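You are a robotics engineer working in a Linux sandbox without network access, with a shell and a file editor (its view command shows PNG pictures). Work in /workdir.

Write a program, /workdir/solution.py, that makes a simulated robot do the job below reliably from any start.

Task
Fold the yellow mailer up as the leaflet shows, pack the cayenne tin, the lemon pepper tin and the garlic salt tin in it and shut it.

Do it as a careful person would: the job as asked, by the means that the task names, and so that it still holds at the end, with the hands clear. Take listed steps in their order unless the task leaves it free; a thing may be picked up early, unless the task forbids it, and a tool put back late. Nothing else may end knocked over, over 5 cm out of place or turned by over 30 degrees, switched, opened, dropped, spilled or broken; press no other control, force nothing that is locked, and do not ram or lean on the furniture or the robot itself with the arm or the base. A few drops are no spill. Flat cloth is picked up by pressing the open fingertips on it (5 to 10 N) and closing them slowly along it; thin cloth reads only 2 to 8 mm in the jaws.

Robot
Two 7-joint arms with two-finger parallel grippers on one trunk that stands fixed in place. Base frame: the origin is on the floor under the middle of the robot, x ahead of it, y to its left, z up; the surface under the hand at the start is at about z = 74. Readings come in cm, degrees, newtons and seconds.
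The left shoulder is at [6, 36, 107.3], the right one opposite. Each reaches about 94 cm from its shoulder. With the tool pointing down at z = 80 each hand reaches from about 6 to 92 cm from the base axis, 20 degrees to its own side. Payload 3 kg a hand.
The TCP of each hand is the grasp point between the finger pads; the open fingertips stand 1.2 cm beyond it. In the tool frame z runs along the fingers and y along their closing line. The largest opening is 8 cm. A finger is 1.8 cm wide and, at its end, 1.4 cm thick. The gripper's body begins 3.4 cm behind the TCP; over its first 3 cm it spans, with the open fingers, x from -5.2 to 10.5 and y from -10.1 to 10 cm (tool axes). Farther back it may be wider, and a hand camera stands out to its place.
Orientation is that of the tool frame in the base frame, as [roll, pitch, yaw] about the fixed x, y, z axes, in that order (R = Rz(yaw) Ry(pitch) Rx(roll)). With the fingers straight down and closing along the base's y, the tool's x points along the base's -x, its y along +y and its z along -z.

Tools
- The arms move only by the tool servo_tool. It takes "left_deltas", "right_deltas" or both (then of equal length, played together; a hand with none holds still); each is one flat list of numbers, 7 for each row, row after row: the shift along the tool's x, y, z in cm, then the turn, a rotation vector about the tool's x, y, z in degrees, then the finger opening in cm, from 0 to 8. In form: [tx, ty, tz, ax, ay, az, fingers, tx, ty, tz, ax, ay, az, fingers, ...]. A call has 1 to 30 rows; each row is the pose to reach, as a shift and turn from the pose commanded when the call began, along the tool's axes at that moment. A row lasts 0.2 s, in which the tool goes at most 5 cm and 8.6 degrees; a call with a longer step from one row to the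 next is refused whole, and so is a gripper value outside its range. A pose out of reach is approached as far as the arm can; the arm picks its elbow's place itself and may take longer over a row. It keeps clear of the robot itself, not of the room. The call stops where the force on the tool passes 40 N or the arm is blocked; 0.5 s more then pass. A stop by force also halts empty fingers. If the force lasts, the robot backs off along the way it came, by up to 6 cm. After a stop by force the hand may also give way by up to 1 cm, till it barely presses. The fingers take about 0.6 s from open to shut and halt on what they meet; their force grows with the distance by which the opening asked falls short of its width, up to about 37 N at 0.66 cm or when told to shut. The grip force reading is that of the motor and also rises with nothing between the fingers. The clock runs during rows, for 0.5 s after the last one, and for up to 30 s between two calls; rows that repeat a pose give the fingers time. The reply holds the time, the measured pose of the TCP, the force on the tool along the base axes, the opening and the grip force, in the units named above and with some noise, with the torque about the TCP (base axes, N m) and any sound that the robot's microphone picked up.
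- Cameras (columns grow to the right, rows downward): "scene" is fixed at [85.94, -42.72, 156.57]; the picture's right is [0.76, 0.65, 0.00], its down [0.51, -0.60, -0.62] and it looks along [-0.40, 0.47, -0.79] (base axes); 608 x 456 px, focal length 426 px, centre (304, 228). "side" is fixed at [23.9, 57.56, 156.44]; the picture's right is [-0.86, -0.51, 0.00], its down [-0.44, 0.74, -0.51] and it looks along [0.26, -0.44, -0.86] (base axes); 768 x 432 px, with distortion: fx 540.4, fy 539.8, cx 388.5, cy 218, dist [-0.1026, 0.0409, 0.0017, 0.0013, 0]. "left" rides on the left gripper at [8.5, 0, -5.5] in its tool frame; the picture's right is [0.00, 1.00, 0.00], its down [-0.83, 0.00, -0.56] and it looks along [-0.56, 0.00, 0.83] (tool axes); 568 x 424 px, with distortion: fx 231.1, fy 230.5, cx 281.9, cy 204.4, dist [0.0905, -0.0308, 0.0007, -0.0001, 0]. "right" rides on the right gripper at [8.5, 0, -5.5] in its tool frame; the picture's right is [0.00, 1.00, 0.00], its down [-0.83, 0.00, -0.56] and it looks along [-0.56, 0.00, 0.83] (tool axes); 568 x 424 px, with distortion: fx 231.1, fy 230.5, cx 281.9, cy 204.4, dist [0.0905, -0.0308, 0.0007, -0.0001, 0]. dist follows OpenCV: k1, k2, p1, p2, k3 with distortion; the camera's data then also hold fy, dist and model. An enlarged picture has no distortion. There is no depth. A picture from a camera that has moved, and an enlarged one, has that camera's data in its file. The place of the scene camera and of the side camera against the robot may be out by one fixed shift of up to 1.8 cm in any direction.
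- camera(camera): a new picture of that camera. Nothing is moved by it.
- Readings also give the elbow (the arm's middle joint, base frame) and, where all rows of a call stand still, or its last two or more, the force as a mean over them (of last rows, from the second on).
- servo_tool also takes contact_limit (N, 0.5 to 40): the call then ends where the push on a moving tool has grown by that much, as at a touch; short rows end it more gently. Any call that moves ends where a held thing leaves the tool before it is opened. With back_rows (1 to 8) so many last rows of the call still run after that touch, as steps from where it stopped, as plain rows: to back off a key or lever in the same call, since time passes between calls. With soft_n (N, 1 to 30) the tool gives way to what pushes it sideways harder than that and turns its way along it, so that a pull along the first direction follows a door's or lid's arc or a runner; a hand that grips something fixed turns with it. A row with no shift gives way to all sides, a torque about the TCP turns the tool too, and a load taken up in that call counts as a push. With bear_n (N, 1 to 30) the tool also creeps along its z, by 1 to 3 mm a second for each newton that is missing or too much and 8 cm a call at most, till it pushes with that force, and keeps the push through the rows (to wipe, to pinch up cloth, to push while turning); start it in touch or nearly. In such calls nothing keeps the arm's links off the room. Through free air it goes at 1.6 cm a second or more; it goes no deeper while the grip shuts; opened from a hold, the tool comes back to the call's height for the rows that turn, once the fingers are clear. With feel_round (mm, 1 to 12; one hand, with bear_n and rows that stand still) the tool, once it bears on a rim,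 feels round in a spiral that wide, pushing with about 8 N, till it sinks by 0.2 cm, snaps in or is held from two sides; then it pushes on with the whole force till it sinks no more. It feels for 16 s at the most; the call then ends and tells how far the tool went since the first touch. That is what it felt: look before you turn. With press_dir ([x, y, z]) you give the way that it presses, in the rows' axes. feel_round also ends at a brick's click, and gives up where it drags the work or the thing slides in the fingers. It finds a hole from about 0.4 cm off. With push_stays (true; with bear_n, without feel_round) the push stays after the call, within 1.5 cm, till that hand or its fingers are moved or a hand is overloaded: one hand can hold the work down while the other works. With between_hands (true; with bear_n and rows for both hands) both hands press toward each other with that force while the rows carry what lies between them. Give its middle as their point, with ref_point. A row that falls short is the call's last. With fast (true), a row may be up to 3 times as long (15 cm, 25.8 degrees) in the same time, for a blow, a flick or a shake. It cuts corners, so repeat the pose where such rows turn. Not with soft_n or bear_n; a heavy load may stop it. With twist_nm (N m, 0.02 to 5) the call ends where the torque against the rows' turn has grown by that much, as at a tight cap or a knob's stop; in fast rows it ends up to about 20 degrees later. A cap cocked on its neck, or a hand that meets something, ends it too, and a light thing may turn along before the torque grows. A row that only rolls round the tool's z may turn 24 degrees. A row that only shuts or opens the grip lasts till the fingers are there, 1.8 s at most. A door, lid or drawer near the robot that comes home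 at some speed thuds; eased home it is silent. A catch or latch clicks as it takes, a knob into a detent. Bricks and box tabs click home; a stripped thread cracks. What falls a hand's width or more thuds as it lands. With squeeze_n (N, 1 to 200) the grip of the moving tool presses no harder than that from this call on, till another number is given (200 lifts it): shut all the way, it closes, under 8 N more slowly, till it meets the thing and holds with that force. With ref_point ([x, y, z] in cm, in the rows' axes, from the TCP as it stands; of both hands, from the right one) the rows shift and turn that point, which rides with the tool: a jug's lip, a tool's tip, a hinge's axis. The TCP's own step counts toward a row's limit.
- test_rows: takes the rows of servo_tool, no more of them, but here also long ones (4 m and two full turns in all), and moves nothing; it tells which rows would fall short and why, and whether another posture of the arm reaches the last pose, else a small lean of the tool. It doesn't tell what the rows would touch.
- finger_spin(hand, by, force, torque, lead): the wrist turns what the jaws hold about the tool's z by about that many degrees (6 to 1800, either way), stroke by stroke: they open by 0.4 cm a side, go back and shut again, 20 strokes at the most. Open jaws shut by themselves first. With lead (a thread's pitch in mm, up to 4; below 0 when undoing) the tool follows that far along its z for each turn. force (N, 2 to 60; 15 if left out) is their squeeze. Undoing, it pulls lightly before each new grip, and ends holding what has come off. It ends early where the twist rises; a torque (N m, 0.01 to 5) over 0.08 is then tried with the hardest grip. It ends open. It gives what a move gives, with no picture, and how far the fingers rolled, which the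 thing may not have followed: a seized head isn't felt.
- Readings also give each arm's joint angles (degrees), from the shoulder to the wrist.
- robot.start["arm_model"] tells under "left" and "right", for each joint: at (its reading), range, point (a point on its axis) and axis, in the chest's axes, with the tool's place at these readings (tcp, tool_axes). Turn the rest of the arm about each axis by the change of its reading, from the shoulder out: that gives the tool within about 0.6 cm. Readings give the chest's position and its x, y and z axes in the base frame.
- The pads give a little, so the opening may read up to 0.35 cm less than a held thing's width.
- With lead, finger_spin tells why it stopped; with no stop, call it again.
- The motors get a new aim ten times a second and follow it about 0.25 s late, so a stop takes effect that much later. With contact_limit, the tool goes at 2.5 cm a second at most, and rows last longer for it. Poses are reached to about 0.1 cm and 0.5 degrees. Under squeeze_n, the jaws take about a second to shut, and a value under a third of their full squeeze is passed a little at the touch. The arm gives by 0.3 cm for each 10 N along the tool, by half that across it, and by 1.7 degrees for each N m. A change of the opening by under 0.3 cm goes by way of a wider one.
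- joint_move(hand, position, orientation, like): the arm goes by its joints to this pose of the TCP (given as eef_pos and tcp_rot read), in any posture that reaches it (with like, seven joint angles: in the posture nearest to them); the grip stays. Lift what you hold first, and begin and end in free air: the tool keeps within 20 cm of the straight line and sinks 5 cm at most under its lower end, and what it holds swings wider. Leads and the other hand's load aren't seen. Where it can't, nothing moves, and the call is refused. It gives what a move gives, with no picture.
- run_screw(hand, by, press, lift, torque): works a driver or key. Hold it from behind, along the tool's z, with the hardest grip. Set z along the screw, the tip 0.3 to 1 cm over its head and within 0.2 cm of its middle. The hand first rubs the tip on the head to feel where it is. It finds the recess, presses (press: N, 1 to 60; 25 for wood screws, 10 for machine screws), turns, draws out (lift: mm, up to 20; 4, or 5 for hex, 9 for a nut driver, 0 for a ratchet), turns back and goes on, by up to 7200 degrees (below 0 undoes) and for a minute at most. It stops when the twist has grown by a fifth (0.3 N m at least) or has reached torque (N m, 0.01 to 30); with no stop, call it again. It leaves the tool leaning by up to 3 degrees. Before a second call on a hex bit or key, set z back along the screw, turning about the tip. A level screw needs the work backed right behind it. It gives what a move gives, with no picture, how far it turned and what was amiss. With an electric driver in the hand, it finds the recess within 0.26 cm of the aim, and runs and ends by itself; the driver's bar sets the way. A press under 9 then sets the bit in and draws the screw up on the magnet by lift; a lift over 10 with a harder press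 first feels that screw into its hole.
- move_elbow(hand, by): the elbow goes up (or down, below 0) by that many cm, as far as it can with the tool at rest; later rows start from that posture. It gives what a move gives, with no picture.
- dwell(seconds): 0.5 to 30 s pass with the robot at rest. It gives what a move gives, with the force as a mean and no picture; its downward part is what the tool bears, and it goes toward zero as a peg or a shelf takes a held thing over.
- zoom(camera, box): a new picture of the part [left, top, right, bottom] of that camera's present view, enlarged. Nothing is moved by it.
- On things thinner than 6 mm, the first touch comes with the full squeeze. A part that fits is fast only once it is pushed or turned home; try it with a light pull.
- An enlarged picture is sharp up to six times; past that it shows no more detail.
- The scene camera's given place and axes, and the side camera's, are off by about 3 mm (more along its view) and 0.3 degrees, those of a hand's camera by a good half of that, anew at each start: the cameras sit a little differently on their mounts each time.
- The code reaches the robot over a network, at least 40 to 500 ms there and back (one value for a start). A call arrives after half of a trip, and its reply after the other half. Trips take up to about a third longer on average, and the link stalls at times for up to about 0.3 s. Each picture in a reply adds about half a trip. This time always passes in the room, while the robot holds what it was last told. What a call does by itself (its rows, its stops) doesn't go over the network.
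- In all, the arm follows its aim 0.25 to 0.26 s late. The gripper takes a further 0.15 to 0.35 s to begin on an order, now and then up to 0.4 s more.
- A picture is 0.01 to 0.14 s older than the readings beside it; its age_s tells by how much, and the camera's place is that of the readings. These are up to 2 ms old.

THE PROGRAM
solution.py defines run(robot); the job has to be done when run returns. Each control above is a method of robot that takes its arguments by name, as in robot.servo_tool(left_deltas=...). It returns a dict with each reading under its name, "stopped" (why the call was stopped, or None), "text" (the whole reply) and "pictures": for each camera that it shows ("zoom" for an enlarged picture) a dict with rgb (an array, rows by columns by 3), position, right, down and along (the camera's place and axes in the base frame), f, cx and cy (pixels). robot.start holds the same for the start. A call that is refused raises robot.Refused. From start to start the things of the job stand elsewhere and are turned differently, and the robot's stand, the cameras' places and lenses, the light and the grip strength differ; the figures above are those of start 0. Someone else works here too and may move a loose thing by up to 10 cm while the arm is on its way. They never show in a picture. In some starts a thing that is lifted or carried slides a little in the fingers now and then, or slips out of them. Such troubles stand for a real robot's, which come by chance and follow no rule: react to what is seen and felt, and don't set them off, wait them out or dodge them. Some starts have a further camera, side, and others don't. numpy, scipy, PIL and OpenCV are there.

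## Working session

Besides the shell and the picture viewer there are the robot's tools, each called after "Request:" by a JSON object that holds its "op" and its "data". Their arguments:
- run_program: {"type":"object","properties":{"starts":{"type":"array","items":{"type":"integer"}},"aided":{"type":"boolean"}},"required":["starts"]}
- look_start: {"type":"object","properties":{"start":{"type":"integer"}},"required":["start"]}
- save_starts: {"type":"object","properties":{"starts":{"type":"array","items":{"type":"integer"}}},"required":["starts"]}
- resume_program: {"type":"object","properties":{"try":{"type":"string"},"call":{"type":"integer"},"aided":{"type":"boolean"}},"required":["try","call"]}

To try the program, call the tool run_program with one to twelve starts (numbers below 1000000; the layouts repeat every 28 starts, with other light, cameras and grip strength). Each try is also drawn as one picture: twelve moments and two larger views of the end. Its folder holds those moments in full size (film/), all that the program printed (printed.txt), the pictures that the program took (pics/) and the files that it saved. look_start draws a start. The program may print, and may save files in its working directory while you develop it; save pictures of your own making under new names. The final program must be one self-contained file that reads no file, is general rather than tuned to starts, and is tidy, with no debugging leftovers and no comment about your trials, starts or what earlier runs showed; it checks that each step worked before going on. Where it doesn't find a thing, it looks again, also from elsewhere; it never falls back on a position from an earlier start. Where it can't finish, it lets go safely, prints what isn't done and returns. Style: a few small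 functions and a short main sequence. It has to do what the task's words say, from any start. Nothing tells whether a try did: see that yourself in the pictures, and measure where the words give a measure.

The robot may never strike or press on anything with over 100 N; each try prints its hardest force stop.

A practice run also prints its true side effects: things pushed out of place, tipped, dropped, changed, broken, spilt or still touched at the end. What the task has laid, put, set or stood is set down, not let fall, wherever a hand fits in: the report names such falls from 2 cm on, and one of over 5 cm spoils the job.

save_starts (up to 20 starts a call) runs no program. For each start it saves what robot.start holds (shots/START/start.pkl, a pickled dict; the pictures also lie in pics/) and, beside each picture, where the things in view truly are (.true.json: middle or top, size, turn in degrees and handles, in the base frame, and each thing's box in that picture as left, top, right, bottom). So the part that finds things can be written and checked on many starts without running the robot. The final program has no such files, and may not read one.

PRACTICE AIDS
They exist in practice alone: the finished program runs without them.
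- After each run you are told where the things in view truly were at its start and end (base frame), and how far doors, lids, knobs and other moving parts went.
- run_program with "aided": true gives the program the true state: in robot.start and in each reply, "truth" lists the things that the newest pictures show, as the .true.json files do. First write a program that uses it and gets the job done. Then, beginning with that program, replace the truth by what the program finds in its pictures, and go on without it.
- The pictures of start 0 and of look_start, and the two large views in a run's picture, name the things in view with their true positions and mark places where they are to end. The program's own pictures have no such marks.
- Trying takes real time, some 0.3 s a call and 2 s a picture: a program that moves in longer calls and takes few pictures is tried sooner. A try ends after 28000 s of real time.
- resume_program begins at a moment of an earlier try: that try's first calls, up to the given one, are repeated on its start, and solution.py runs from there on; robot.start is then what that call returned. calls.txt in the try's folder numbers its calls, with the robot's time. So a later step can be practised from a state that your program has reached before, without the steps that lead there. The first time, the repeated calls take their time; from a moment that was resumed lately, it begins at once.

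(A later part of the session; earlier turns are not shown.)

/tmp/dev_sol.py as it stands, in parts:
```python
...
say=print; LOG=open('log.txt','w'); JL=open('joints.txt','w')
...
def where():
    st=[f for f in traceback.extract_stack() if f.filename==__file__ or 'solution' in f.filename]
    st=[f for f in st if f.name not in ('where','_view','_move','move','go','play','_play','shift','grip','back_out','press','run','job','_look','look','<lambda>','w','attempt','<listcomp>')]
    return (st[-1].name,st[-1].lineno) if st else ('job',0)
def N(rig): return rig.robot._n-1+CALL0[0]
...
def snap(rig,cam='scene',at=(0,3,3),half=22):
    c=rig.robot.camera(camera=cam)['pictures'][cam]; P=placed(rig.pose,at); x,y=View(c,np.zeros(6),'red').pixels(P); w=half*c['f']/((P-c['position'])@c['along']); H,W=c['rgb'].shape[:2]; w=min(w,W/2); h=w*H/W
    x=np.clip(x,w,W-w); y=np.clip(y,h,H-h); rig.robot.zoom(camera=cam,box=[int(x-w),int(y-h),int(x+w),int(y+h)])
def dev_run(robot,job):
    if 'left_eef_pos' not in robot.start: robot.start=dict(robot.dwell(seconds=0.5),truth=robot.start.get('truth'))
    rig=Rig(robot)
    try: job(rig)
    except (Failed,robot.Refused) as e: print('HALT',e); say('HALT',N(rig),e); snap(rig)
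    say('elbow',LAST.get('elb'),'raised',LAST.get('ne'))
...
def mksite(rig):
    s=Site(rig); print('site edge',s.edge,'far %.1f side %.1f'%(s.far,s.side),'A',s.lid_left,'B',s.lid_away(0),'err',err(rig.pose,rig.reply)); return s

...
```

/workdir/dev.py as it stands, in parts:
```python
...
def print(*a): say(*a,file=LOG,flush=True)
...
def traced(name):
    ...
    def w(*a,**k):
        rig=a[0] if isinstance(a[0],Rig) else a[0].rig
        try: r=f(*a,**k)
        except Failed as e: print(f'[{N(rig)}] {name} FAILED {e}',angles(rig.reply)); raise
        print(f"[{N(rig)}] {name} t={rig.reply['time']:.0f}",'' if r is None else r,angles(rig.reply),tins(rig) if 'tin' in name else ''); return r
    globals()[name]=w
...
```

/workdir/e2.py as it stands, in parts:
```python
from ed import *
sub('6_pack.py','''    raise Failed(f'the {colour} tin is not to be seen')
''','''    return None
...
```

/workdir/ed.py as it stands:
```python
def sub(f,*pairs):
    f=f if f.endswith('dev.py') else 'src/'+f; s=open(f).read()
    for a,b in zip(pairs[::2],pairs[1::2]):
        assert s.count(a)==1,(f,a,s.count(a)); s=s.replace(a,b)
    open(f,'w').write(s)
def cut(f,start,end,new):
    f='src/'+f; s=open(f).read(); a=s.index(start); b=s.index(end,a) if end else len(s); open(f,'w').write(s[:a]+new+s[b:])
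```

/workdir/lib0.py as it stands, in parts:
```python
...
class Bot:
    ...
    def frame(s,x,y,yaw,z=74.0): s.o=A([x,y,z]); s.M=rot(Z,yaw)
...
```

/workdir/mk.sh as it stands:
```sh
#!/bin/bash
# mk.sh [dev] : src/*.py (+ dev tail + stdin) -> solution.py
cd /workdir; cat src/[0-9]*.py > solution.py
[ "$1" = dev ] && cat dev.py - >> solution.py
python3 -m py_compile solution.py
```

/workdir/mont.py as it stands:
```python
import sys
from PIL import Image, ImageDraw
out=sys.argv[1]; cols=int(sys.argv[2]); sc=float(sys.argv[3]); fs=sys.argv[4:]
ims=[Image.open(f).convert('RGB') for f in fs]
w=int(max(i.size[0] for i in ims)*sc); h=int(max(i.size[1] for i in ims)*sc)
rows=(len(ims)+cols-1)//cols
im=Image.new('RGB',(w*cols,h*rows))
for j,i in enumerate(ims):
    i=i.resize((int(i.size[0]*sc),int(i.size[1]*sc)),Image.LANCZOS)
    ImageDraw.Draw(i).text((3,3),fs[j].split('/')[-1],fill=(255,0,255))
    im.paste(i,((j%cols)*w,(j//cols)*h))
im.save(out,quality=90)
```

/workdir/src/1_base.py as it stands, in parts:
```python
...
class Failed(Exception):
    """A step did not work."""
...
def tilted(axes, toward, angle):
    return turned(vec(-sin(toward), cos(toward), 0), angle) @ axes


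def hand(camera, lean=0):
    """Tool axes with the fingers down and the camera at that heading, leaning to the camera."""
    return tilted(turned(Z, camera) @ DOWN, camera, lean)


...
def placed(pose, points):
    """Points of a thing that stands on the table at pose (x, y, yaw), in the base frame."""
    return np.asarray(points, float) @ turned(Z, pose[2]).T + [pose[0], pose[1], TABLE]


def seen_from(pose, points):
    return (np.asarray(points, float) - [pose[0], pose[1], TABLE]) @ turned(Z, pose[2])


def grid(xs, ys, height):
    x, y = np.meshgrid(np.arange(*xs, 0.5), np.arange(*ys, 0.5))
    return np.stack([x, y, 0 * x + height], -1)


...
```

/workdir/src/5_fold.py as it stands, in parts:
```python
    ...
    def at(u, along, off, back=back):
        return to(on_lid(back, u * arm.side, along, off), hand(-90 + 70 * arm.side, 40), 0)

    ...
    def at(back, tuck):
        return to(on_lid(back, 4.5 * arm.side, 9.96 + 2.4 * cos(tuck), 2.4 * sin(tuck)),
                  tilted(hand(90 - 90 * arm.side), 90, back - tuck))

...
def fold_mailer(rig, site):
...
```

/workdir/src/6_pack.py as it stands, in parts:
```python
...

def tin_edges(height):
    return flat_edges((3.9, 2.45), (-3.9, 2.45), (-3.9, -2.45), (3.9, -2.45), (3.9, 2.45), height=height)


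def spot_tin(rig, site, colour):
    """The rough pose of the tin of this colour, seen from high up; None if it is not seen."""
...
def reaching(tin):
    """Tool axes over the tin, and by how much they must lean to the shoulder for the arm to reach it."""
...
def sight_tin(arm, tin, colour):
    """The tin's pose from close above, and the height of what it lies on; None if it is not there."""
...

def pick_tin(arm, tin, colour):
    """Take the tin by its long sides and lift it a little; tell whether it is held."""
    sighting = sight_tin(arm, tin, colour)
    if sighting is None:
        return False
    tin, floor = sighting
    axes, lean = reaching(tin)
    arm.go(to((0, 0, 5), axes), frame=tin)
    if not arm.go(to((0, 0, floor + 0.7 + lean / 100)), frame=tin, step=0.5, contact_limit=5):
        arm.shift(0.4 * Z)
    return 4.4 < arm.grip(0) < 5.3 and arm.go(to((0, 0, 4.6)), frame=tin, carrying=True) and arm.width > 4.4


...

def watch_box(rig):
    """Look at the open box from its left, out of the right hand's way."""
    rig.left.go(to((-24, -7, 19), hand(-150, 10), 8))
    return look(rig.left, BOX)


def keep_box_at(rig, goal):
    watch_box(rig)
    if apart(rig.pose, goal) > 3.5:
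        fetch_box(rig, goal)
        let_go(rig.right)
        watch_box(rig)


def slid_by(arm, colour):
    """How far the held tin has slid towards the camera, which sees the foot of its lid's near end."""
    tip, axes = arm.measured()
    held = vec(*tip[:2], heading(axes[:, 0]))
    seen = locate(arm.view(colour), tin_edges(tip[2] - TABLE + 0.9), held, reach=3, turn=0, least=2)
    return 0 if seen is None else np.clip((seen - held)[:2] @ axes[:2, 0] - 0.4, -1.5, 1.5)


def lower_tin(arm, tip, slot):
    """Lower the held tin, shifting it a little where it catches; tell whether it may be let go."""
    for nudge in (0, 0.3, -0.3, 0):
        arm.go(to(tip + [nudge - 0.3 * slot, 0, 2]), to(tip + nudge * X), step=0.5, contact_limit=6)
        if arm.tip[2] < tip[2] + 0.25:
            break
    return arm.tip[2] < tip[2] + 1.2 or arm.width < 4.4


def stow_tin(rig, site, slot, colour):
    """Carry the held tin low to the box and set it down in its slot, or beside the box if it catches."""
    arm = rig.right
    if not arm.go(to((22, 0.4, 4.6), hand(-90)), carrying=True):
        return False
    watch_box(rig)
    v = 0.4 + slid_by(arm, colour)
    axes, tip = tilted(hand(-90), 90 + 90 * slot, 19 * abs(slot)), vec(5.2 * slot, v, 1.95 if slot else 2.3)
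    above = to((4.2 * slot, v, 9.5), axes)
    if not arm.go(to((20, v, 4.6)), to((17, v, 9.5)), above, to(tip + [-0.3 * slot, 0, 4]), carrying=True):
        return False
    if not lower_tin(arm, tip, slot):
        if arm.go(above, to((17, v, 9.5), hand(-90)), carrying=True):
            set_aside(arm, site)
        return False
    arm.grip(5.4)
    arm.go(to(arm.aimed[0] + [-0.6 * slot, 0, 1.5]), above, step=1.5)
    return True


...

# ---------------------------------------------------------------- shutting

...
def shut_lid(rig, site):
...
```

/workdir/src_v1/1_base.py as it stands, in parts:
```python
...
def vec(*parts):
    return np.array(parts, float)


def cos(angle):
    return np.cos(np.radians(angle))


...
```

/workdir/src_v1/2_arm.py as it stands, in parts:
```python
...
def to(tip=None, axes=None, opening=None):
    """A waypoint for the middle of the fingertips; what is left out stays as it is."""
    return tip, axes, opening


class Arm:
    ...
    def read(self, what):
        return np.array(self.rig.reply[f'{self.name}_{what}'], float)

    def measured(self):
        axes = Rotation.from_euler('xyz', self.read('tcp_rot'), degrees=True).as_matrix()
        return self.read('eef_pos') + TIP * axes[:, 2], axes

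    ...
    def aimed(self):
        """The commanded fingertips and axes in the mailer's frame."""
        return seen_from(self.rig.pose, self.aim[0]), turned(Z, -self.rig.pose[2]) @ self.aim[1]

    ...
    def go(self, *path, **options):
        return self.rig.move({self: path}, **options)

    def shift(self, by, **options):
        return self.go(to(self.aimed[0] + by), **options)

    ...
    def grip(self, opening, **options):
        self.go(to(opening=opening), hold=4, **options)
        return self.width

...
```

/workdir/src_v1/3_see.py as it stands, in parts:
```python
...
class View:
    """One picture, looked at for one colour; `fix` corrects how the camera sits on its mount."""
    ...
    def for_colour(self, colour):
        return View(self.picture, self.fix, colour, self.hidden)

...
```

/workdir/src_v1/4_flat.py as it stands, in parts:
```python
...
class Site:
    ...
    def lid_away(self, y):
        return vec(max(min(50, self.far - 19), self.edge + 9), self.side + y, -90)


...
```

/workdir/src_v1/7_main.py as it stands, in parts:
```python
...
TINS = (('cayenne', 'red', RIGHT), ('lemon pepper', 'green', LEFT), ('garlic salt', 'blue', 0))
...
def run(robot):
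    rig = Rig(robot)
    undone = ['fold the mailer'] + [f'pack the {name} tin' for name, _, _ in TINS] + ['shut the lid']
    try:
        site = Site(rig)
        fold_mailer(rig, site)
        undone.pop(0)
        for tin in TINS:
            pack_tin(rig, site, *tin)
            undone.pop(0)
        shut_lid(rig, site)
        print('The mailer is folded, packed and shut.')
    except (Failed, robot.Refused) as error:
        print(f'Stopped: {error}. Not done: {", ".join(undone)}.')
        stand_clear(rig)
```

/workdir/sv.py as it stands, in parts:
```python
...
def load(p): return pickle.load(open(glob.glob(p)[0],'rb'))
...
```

```bash
cd /workdir; python3 mont.py /tmp/a.png 3 0.9 $(ls runs/104_start6/pics/*_right.png | tail -10 | sed -n '1,4p;9,10p'); for s in 118 34; do echo "== $s"; sed -n '/fold_tuck t/,$p' runs/104_start$s/log.txt | grep "pick_tin\|left the tool\|stow_tin t\|slid_by"| cut -c1-130; done; echo; grep -h "pick_tin t=.* True" runs/09[6-9]*/log.txt runs/10[24]*/log.txt | grep -o "[clg]\[[^]]*\]" | tr -d '[]' | awk '$NF>3{print $NF}' | sort -n | uniq -c | tr '\n' ';'; grep -H "left the tool" runs/09[0-9]*/log.txt | grep "_tin\|set_aside" | cut -c1-110
```

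```text
== 118
[226] pick_tin t=528 True  c[31.4 36.4  4.5]/-122/0
[242] pick_tin t=555 True  c[25.1 -3.3  4.6]/-121/0
[246] slid_by t=558 -0.062106773697315154  
[255] stow_tin t=574 False  c[24.8 -3.3  0.9]/-90/1
[268] pick_tin t=592 True  c[24.8 -3.4  4.7]/-90/0
[272] slid_by t=594 -0.02244691362035567  
[277] stow_tin t=607 True  c[5.2 0.4 1.1]/-90/0
[291] pick_tin t=627 True  l[37.7 31.5  4.6]/-127/0
[307] pick_tin t=653 True  l[24.3 -3.1  4.7]/-127/0
[311] slid_by t=656 -0.03605600800754638  
[319] stow_tin t=676 True  c[5.3 0.4 1.1]/-91/0 l[-4.8 -1.1  1.1]/-90/0
[333] pick_tin t=696 True  g[45.8 25.7  4.8]/-123/0
[338] slid_by t=700 0.07105882273758346  
[347] stow_tin t=716 False  c[5.7 0.4 1.1]/-91/0 l[-4.7 -0.9  1.1]/-90/0 g[ 28.7 -14.2   1. ]/-111/2
[379] pick_tin t=769 True  g[25.2 -4.   4.7]/-87/0
[383] slid_by t=771 0.04064996300206969  
[391] stow_tin t=788 True  g[0.4 0.4 2. ]/-90/22
[421] tuck_in:1215 L[ 0.97 -1.46  9.56] tf=110 stopped in row 2 (left hand): the held thing left the tool; the commanded pose is n
== 34
[234] pick_tin t=515 True  c[31.3 36.6  4.4]/-121/0
[235] set_aside:1072 R[28.22 15.95  4.73] M[ 50.1  22.3 -90. ]  stopped in row 6 (right hand): the held thing left the tool; the c
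[247] pick_tin:1065 R[29.94 29.56  0.89]  stopped in row 9 (right hand): the force on the tool changed by as much as was asked; th
[250] pick_tin t=540 True  c[30. 30.  5.]/-114/10
[266] pick_tin t=562 True  c[25.5 -3.2  4.6]/-115/0
[270] slid_by t=565 0.08828663768971756  
[279] stow_tin t=579 False  c[24.6 -3.2  0.9]/-89/1
[292] pick_tin t=595 True  c[24.9 -3.1  4.9]/-89/0
[296] slid_by t=597 -0.6925781099005798  
[301] stow_tin t=608 True  c[ 5.2 -0.2  1.1]/-90/0
[315] pick_tin t=625 True  l[37.2 32.   4.6]/-126/0
[316] set_aside:1072 R[29.34 10.79  4.65]  stopped in row 6 (right hand): the held thing left the tool; the commanded pose is now 
[330] pick_tin t=646 True  l[33.9 22.6  5.1]/-122/6
[335] slid_by t=649 0.029109174200340926  
[343] stow_tin t=668 True  c[ 5.3 -0.2  1.1]/-90/0 l[-4.6 -1.   1.1]/-89/0
[357] pick_tin t=684 True  g[45.5 26.3  4.7]/-122/0
[362] slid_by t=688 -0.21117355613218022  
[370] stow_tin t=706 True  c[ 5.5 -0.3  1.1]/-91/0 l[-4.5 -1.   1.1]/-89/0 g[0.8 1.1 2. ]/-91/22

      1 3.8;      1 4.4;      5 4.5;     27 4.6;     38 4.7;     24 4.8;      7 4.9;      3 5.;      2 5.1;      2 6.2;      7 6.3;      3 6.4;runs/093_start41/log.txt:[211] stow_tin:1029 R[18.98  0.1   4.74] M[ 50.   22.  -89.9]  stopped in row 4 (righ
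runs/099_start71/log.txt:[284] stow_tin:1092 R[21.97  0.38  4.42]  stopped in row 2 (right hand): the held thi
```

View /tmp/a.png

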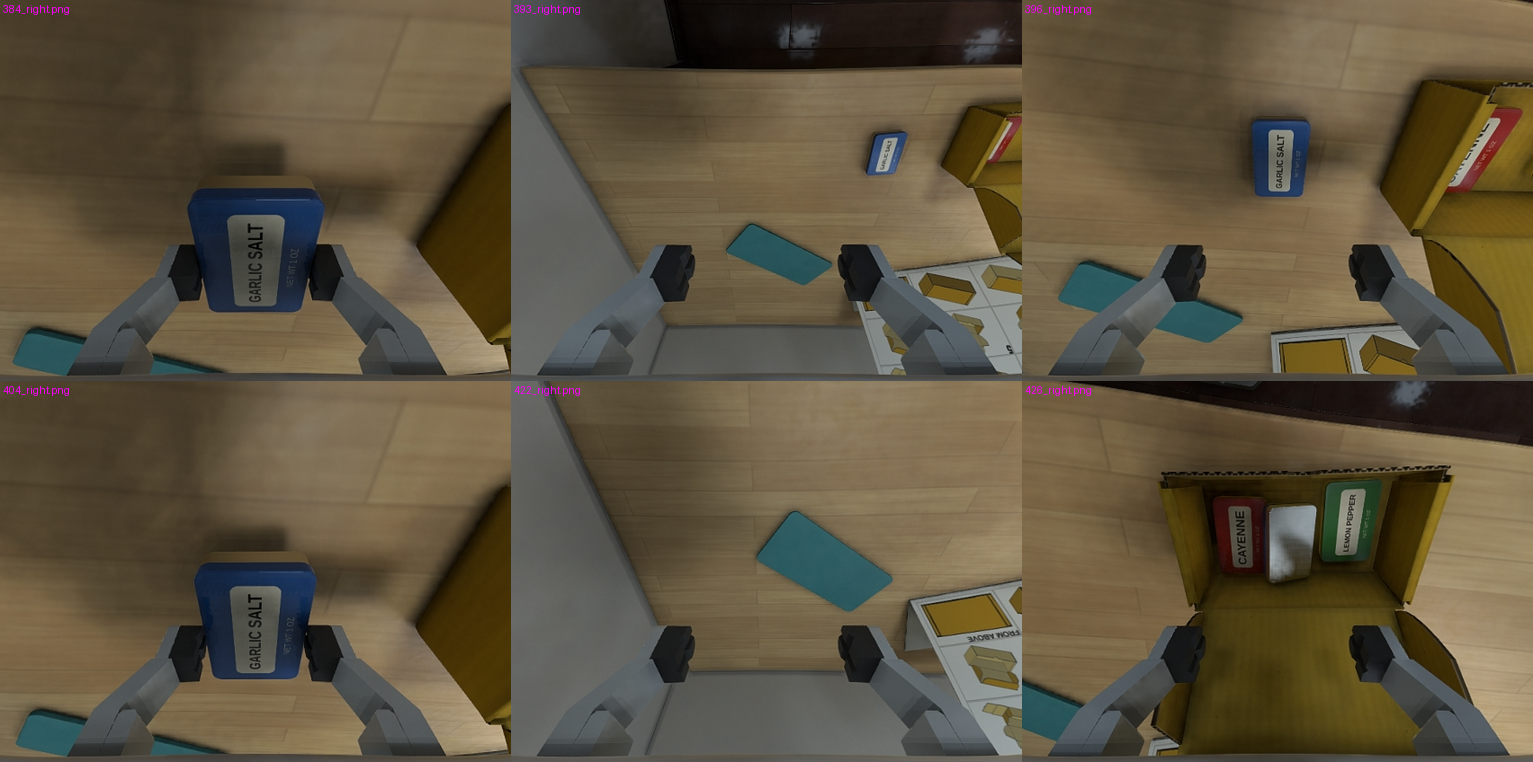

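```bash
cd /workdir; python3 - <<'E'
from ed import *
sub('6_pack.py','def tin_edges(height):','''CARRY = 4.3


def tin_edges(height):''')
cut('6_pack.py','def pick_tin(','def watch_box(','''def seat_of(arm, colour):
    """How the held tin sits in the fingers: a map of its lid's colour in the tool's frame."""
    tip, axes = arm.measured()
    return arm.view(colour).at(tip + grid((-5, 5.1), (-3, 3.1), -1.3) @ axes.T)


def pick_tin(arm, tin, colour):
    """Take the tin by its long sides and lift it a little. Returns its seat, or None if it is not held."""
    sighting = sight_tin(arm, tin, colour)
    if sighting is None:
        return None
    tin, floor = sighting
    axes, lean = reaching(tin)
    arm.go(to((0, 0, 5), axes), frame=tin)
    if not arm.go(to((0, 0, floor + 0.35 + lean / 70)), frame=tin, step=0.5, contact_limit=5):
        arm.shift(0.3 * Z)
    if not 4.4 < arm.grip(0) < 5.3:
        return None
    seat = seat_of(arm, colour)
    return seat if arm.go(to((0, 0, CARRY)), frame=tin, carrying=True) and arm.width > 4.4 else None


def set_aside(arm, site):
    """Set the held tin down where the upright hand can take it, clear of the box."""
    if arm.go(to((25, -3, CARRY)), to((25, -3, 2.8)), frame=site.lid_away(0), carrying=True):
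        arm.shift(-2.3 * Z, step=0.3, contact_limit=5)


''')
cut('6_pack.py','def slid_by(','def lower_tin(','')
cut('6_pack.py','def stow_tin(','# ---------------------------------------------------------------- shutting','''def stow_tin(rig, site, slot, colour, seat):
    """Carry the held tin low to the box and set it down in its slot; or aside, if it slides or catches."""
    arm = rig.right
    if not arm.go(to((22, 0.4, CARRY), hand(-90)), carrying=True):
        return False
    watch_box(rig)
    if np.abs(seat_of(arm, colour) - seat).mean() < 0.3:
        axes, tip = tilted(hand(-90), 90 + 90 * slot, 19 * abs(slot)), vec(5.2 * slot, 0.4, 1.95 if slot else 2.15)
        outside, above = to((17, 0.4, 9.5), hand(-90)), to((4.2 * slot, 0.4, 9.5), axes)
        if not arm.go(to((20, 0.4, CARRY)), outside, above, to(tip + [-0.3 * slot, 0, 4]), step=3.5, carrying=True):
            return False
        if lower_tin(arm, tip, slot):
            arm.grip(5.4)
            arm.go(to(arm.aimed[0] + [-0.6 * slot, 0, 1.5]), above, step=1.5)
            return True
        if not arm.go(above, outside, step=3.5, carrying=True):
            return False
    set_aside(arm, site)
    return False


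def in_box(rig, colour, count):
    """Look down into the box: does it show this tin's colour, or else `count` tins, whichever way up?"""
    rig.right.go(to((2, 1, 14), hand(-90, -8), 7))
    view, floor = rig.right.view(), placed(rig.pose, grid((-8.5, 8.6), (-4.5, 4.6), 1.9))
    coloured, covered = (view.for_colour(colour).at(floor) > 0.3).sum() / 4, (view.at(floor) < -0.3).sum() / 4
    return coloured > 3 or covered > 38 * (count - 0.4)


def pack_tin(rig, site, count, name, colour, slot):
    arm = rig.right
    for _ in range(14):
        keep_box_at(rig, site.lid_away(0))
        tin = spot_tin(rig, site, colour)
        if tin is None:
            if in_box(rig, colour, count):
                return
            raise Failed(f'the {name} tin is not to be seen')
        u, v, _ = np.abs(seen_from(rig.pose, placed(tin, (0, 0, 0))))
        inside = u < 9 and v < 5
        too_close = u < 20.5 and v < 15 and not inside
        if too_close:
            keep_box_at(rig, site.lid_away(10))
        seat = None if inside else pick_tin(arm, tin, colour)
        if seat is not None:
            if too_close or arm.aim[1][2, 2] > -cos(2):
                set_aside(arm, site)
            else:
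                inside = stow_tin(rig, site, slot, colour, seat)
        if inside and in_box(rig, colour, count):
            return
        arm.grip(7)
        arm.go(to((*arm.tip[:2], max(arm.tip[2], 14))))
    raise Failed(f'the {name} tin could not be packed')


''')
sub('7_main.py','''for tin in TINS:
            pack_tin(rig, site, *tin)''','''for count, tin in enumerate(TINS, 1):
            pack_tin(rig, site, count, *tin)''')
sub('dev.py',' slid_by ',' ',"'' if r is None else r,","'' if r is None else r if np.size(r)<9 else 'seat',")
E
cat > tcov.py <<'E'
import glob,pickle
for f in sorted(glob.glob('src/[1-6]*.py')): exec(open(f).read())
for d in sorted(glob.glob('runs/09[789]*')+glob.glob('runs/10[24]*')):
    o=[]
    for f in sorted(glob.glob(d+'/v*_in_box.pkl')):
        p=pickle.load(open(f,'rb')); v=View(p['picture'],p['fix'],'yellow',p['hidden'])
        o.append('%s%d'%(p['colour'][0],(v.at(placed(p['guess'],grid((-8.5, 8.6), (-4.5, 4.6), 1.9)))<-0.3).sum()/4))
    if o: print(d[5:],*o,end=' | ')
E
python3 tcov.py
```

```text
098_start29 r30 g63 b108 | 098_start40 r31 g61 b105 | 098_start45 r30 g62 b99 | 098_start47 r32 g69 b108 | 098_start53 r33 g72 b110 | 098_start62 r30 g65 b105 | 098_start66 r31 g67 b109 | 098_start74 r32 g65 b108 | 099_start58 r37 | 099_start61 r41 | 099_start63 r43 | 099_start67 r32 | 099_start71 r32 g64 b79 | 099_start76 r43 | 102_start118 r0 | 102_start131 r32 g69 b111 | 104_start118 r29 g87 b105 | 104_start131 r30 g83 b80 | 104_start34 r31 g86 b100 | 104_start6 r32 g81 b100 | 
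```

```bash
cd /workdir; python3 - <<'E'
from ed import *
sub('6_pack.py','covered > 38 * (count - 0.4)','covered > 38 * (count - 0.6)')
E
cat > full3.txt <<'E'
seat0=seat_of
def seat_of(arm,colour):
    r=seat0(arm,colour); w=where()[0]; t=[t for t in LAST['r'].get('truth') or [] if t['name'][0]=={'red':'c','green':'l','blue':'g'}[colour] and t['name'].endswith(' tin')]
    tip,axes=arm.measured(); rel=np.round((vec(*t[0]['centre'])-tip)@axes,2) if t else None
    import inspect; w=inspect.stack()[1].function
    print(f'[{N(arm.rig)}] SEAT',w,colour,rel,t[0]['tilt'] if t else '','' if w=='pick_tin' else 'diff %.2f'%np.abs(r-LAST['seat']).mean()); LAST['seat']=r; return r
def job(rig):
    VERB.update(['latch_hem','lower_tin'])
    site=mksite(rig); fold_mailer(rig,site)
    for n,t in enumerate(TINS,1): pack_tin(rig,site,n,*t)
    shut_lid(rig,site); snap(rig); say('DONE',rig.reply['time'])
def run(robot): dev_run(robot,job)
E
./mk.sh dev < full3.txt
```

```text
(no output)
```

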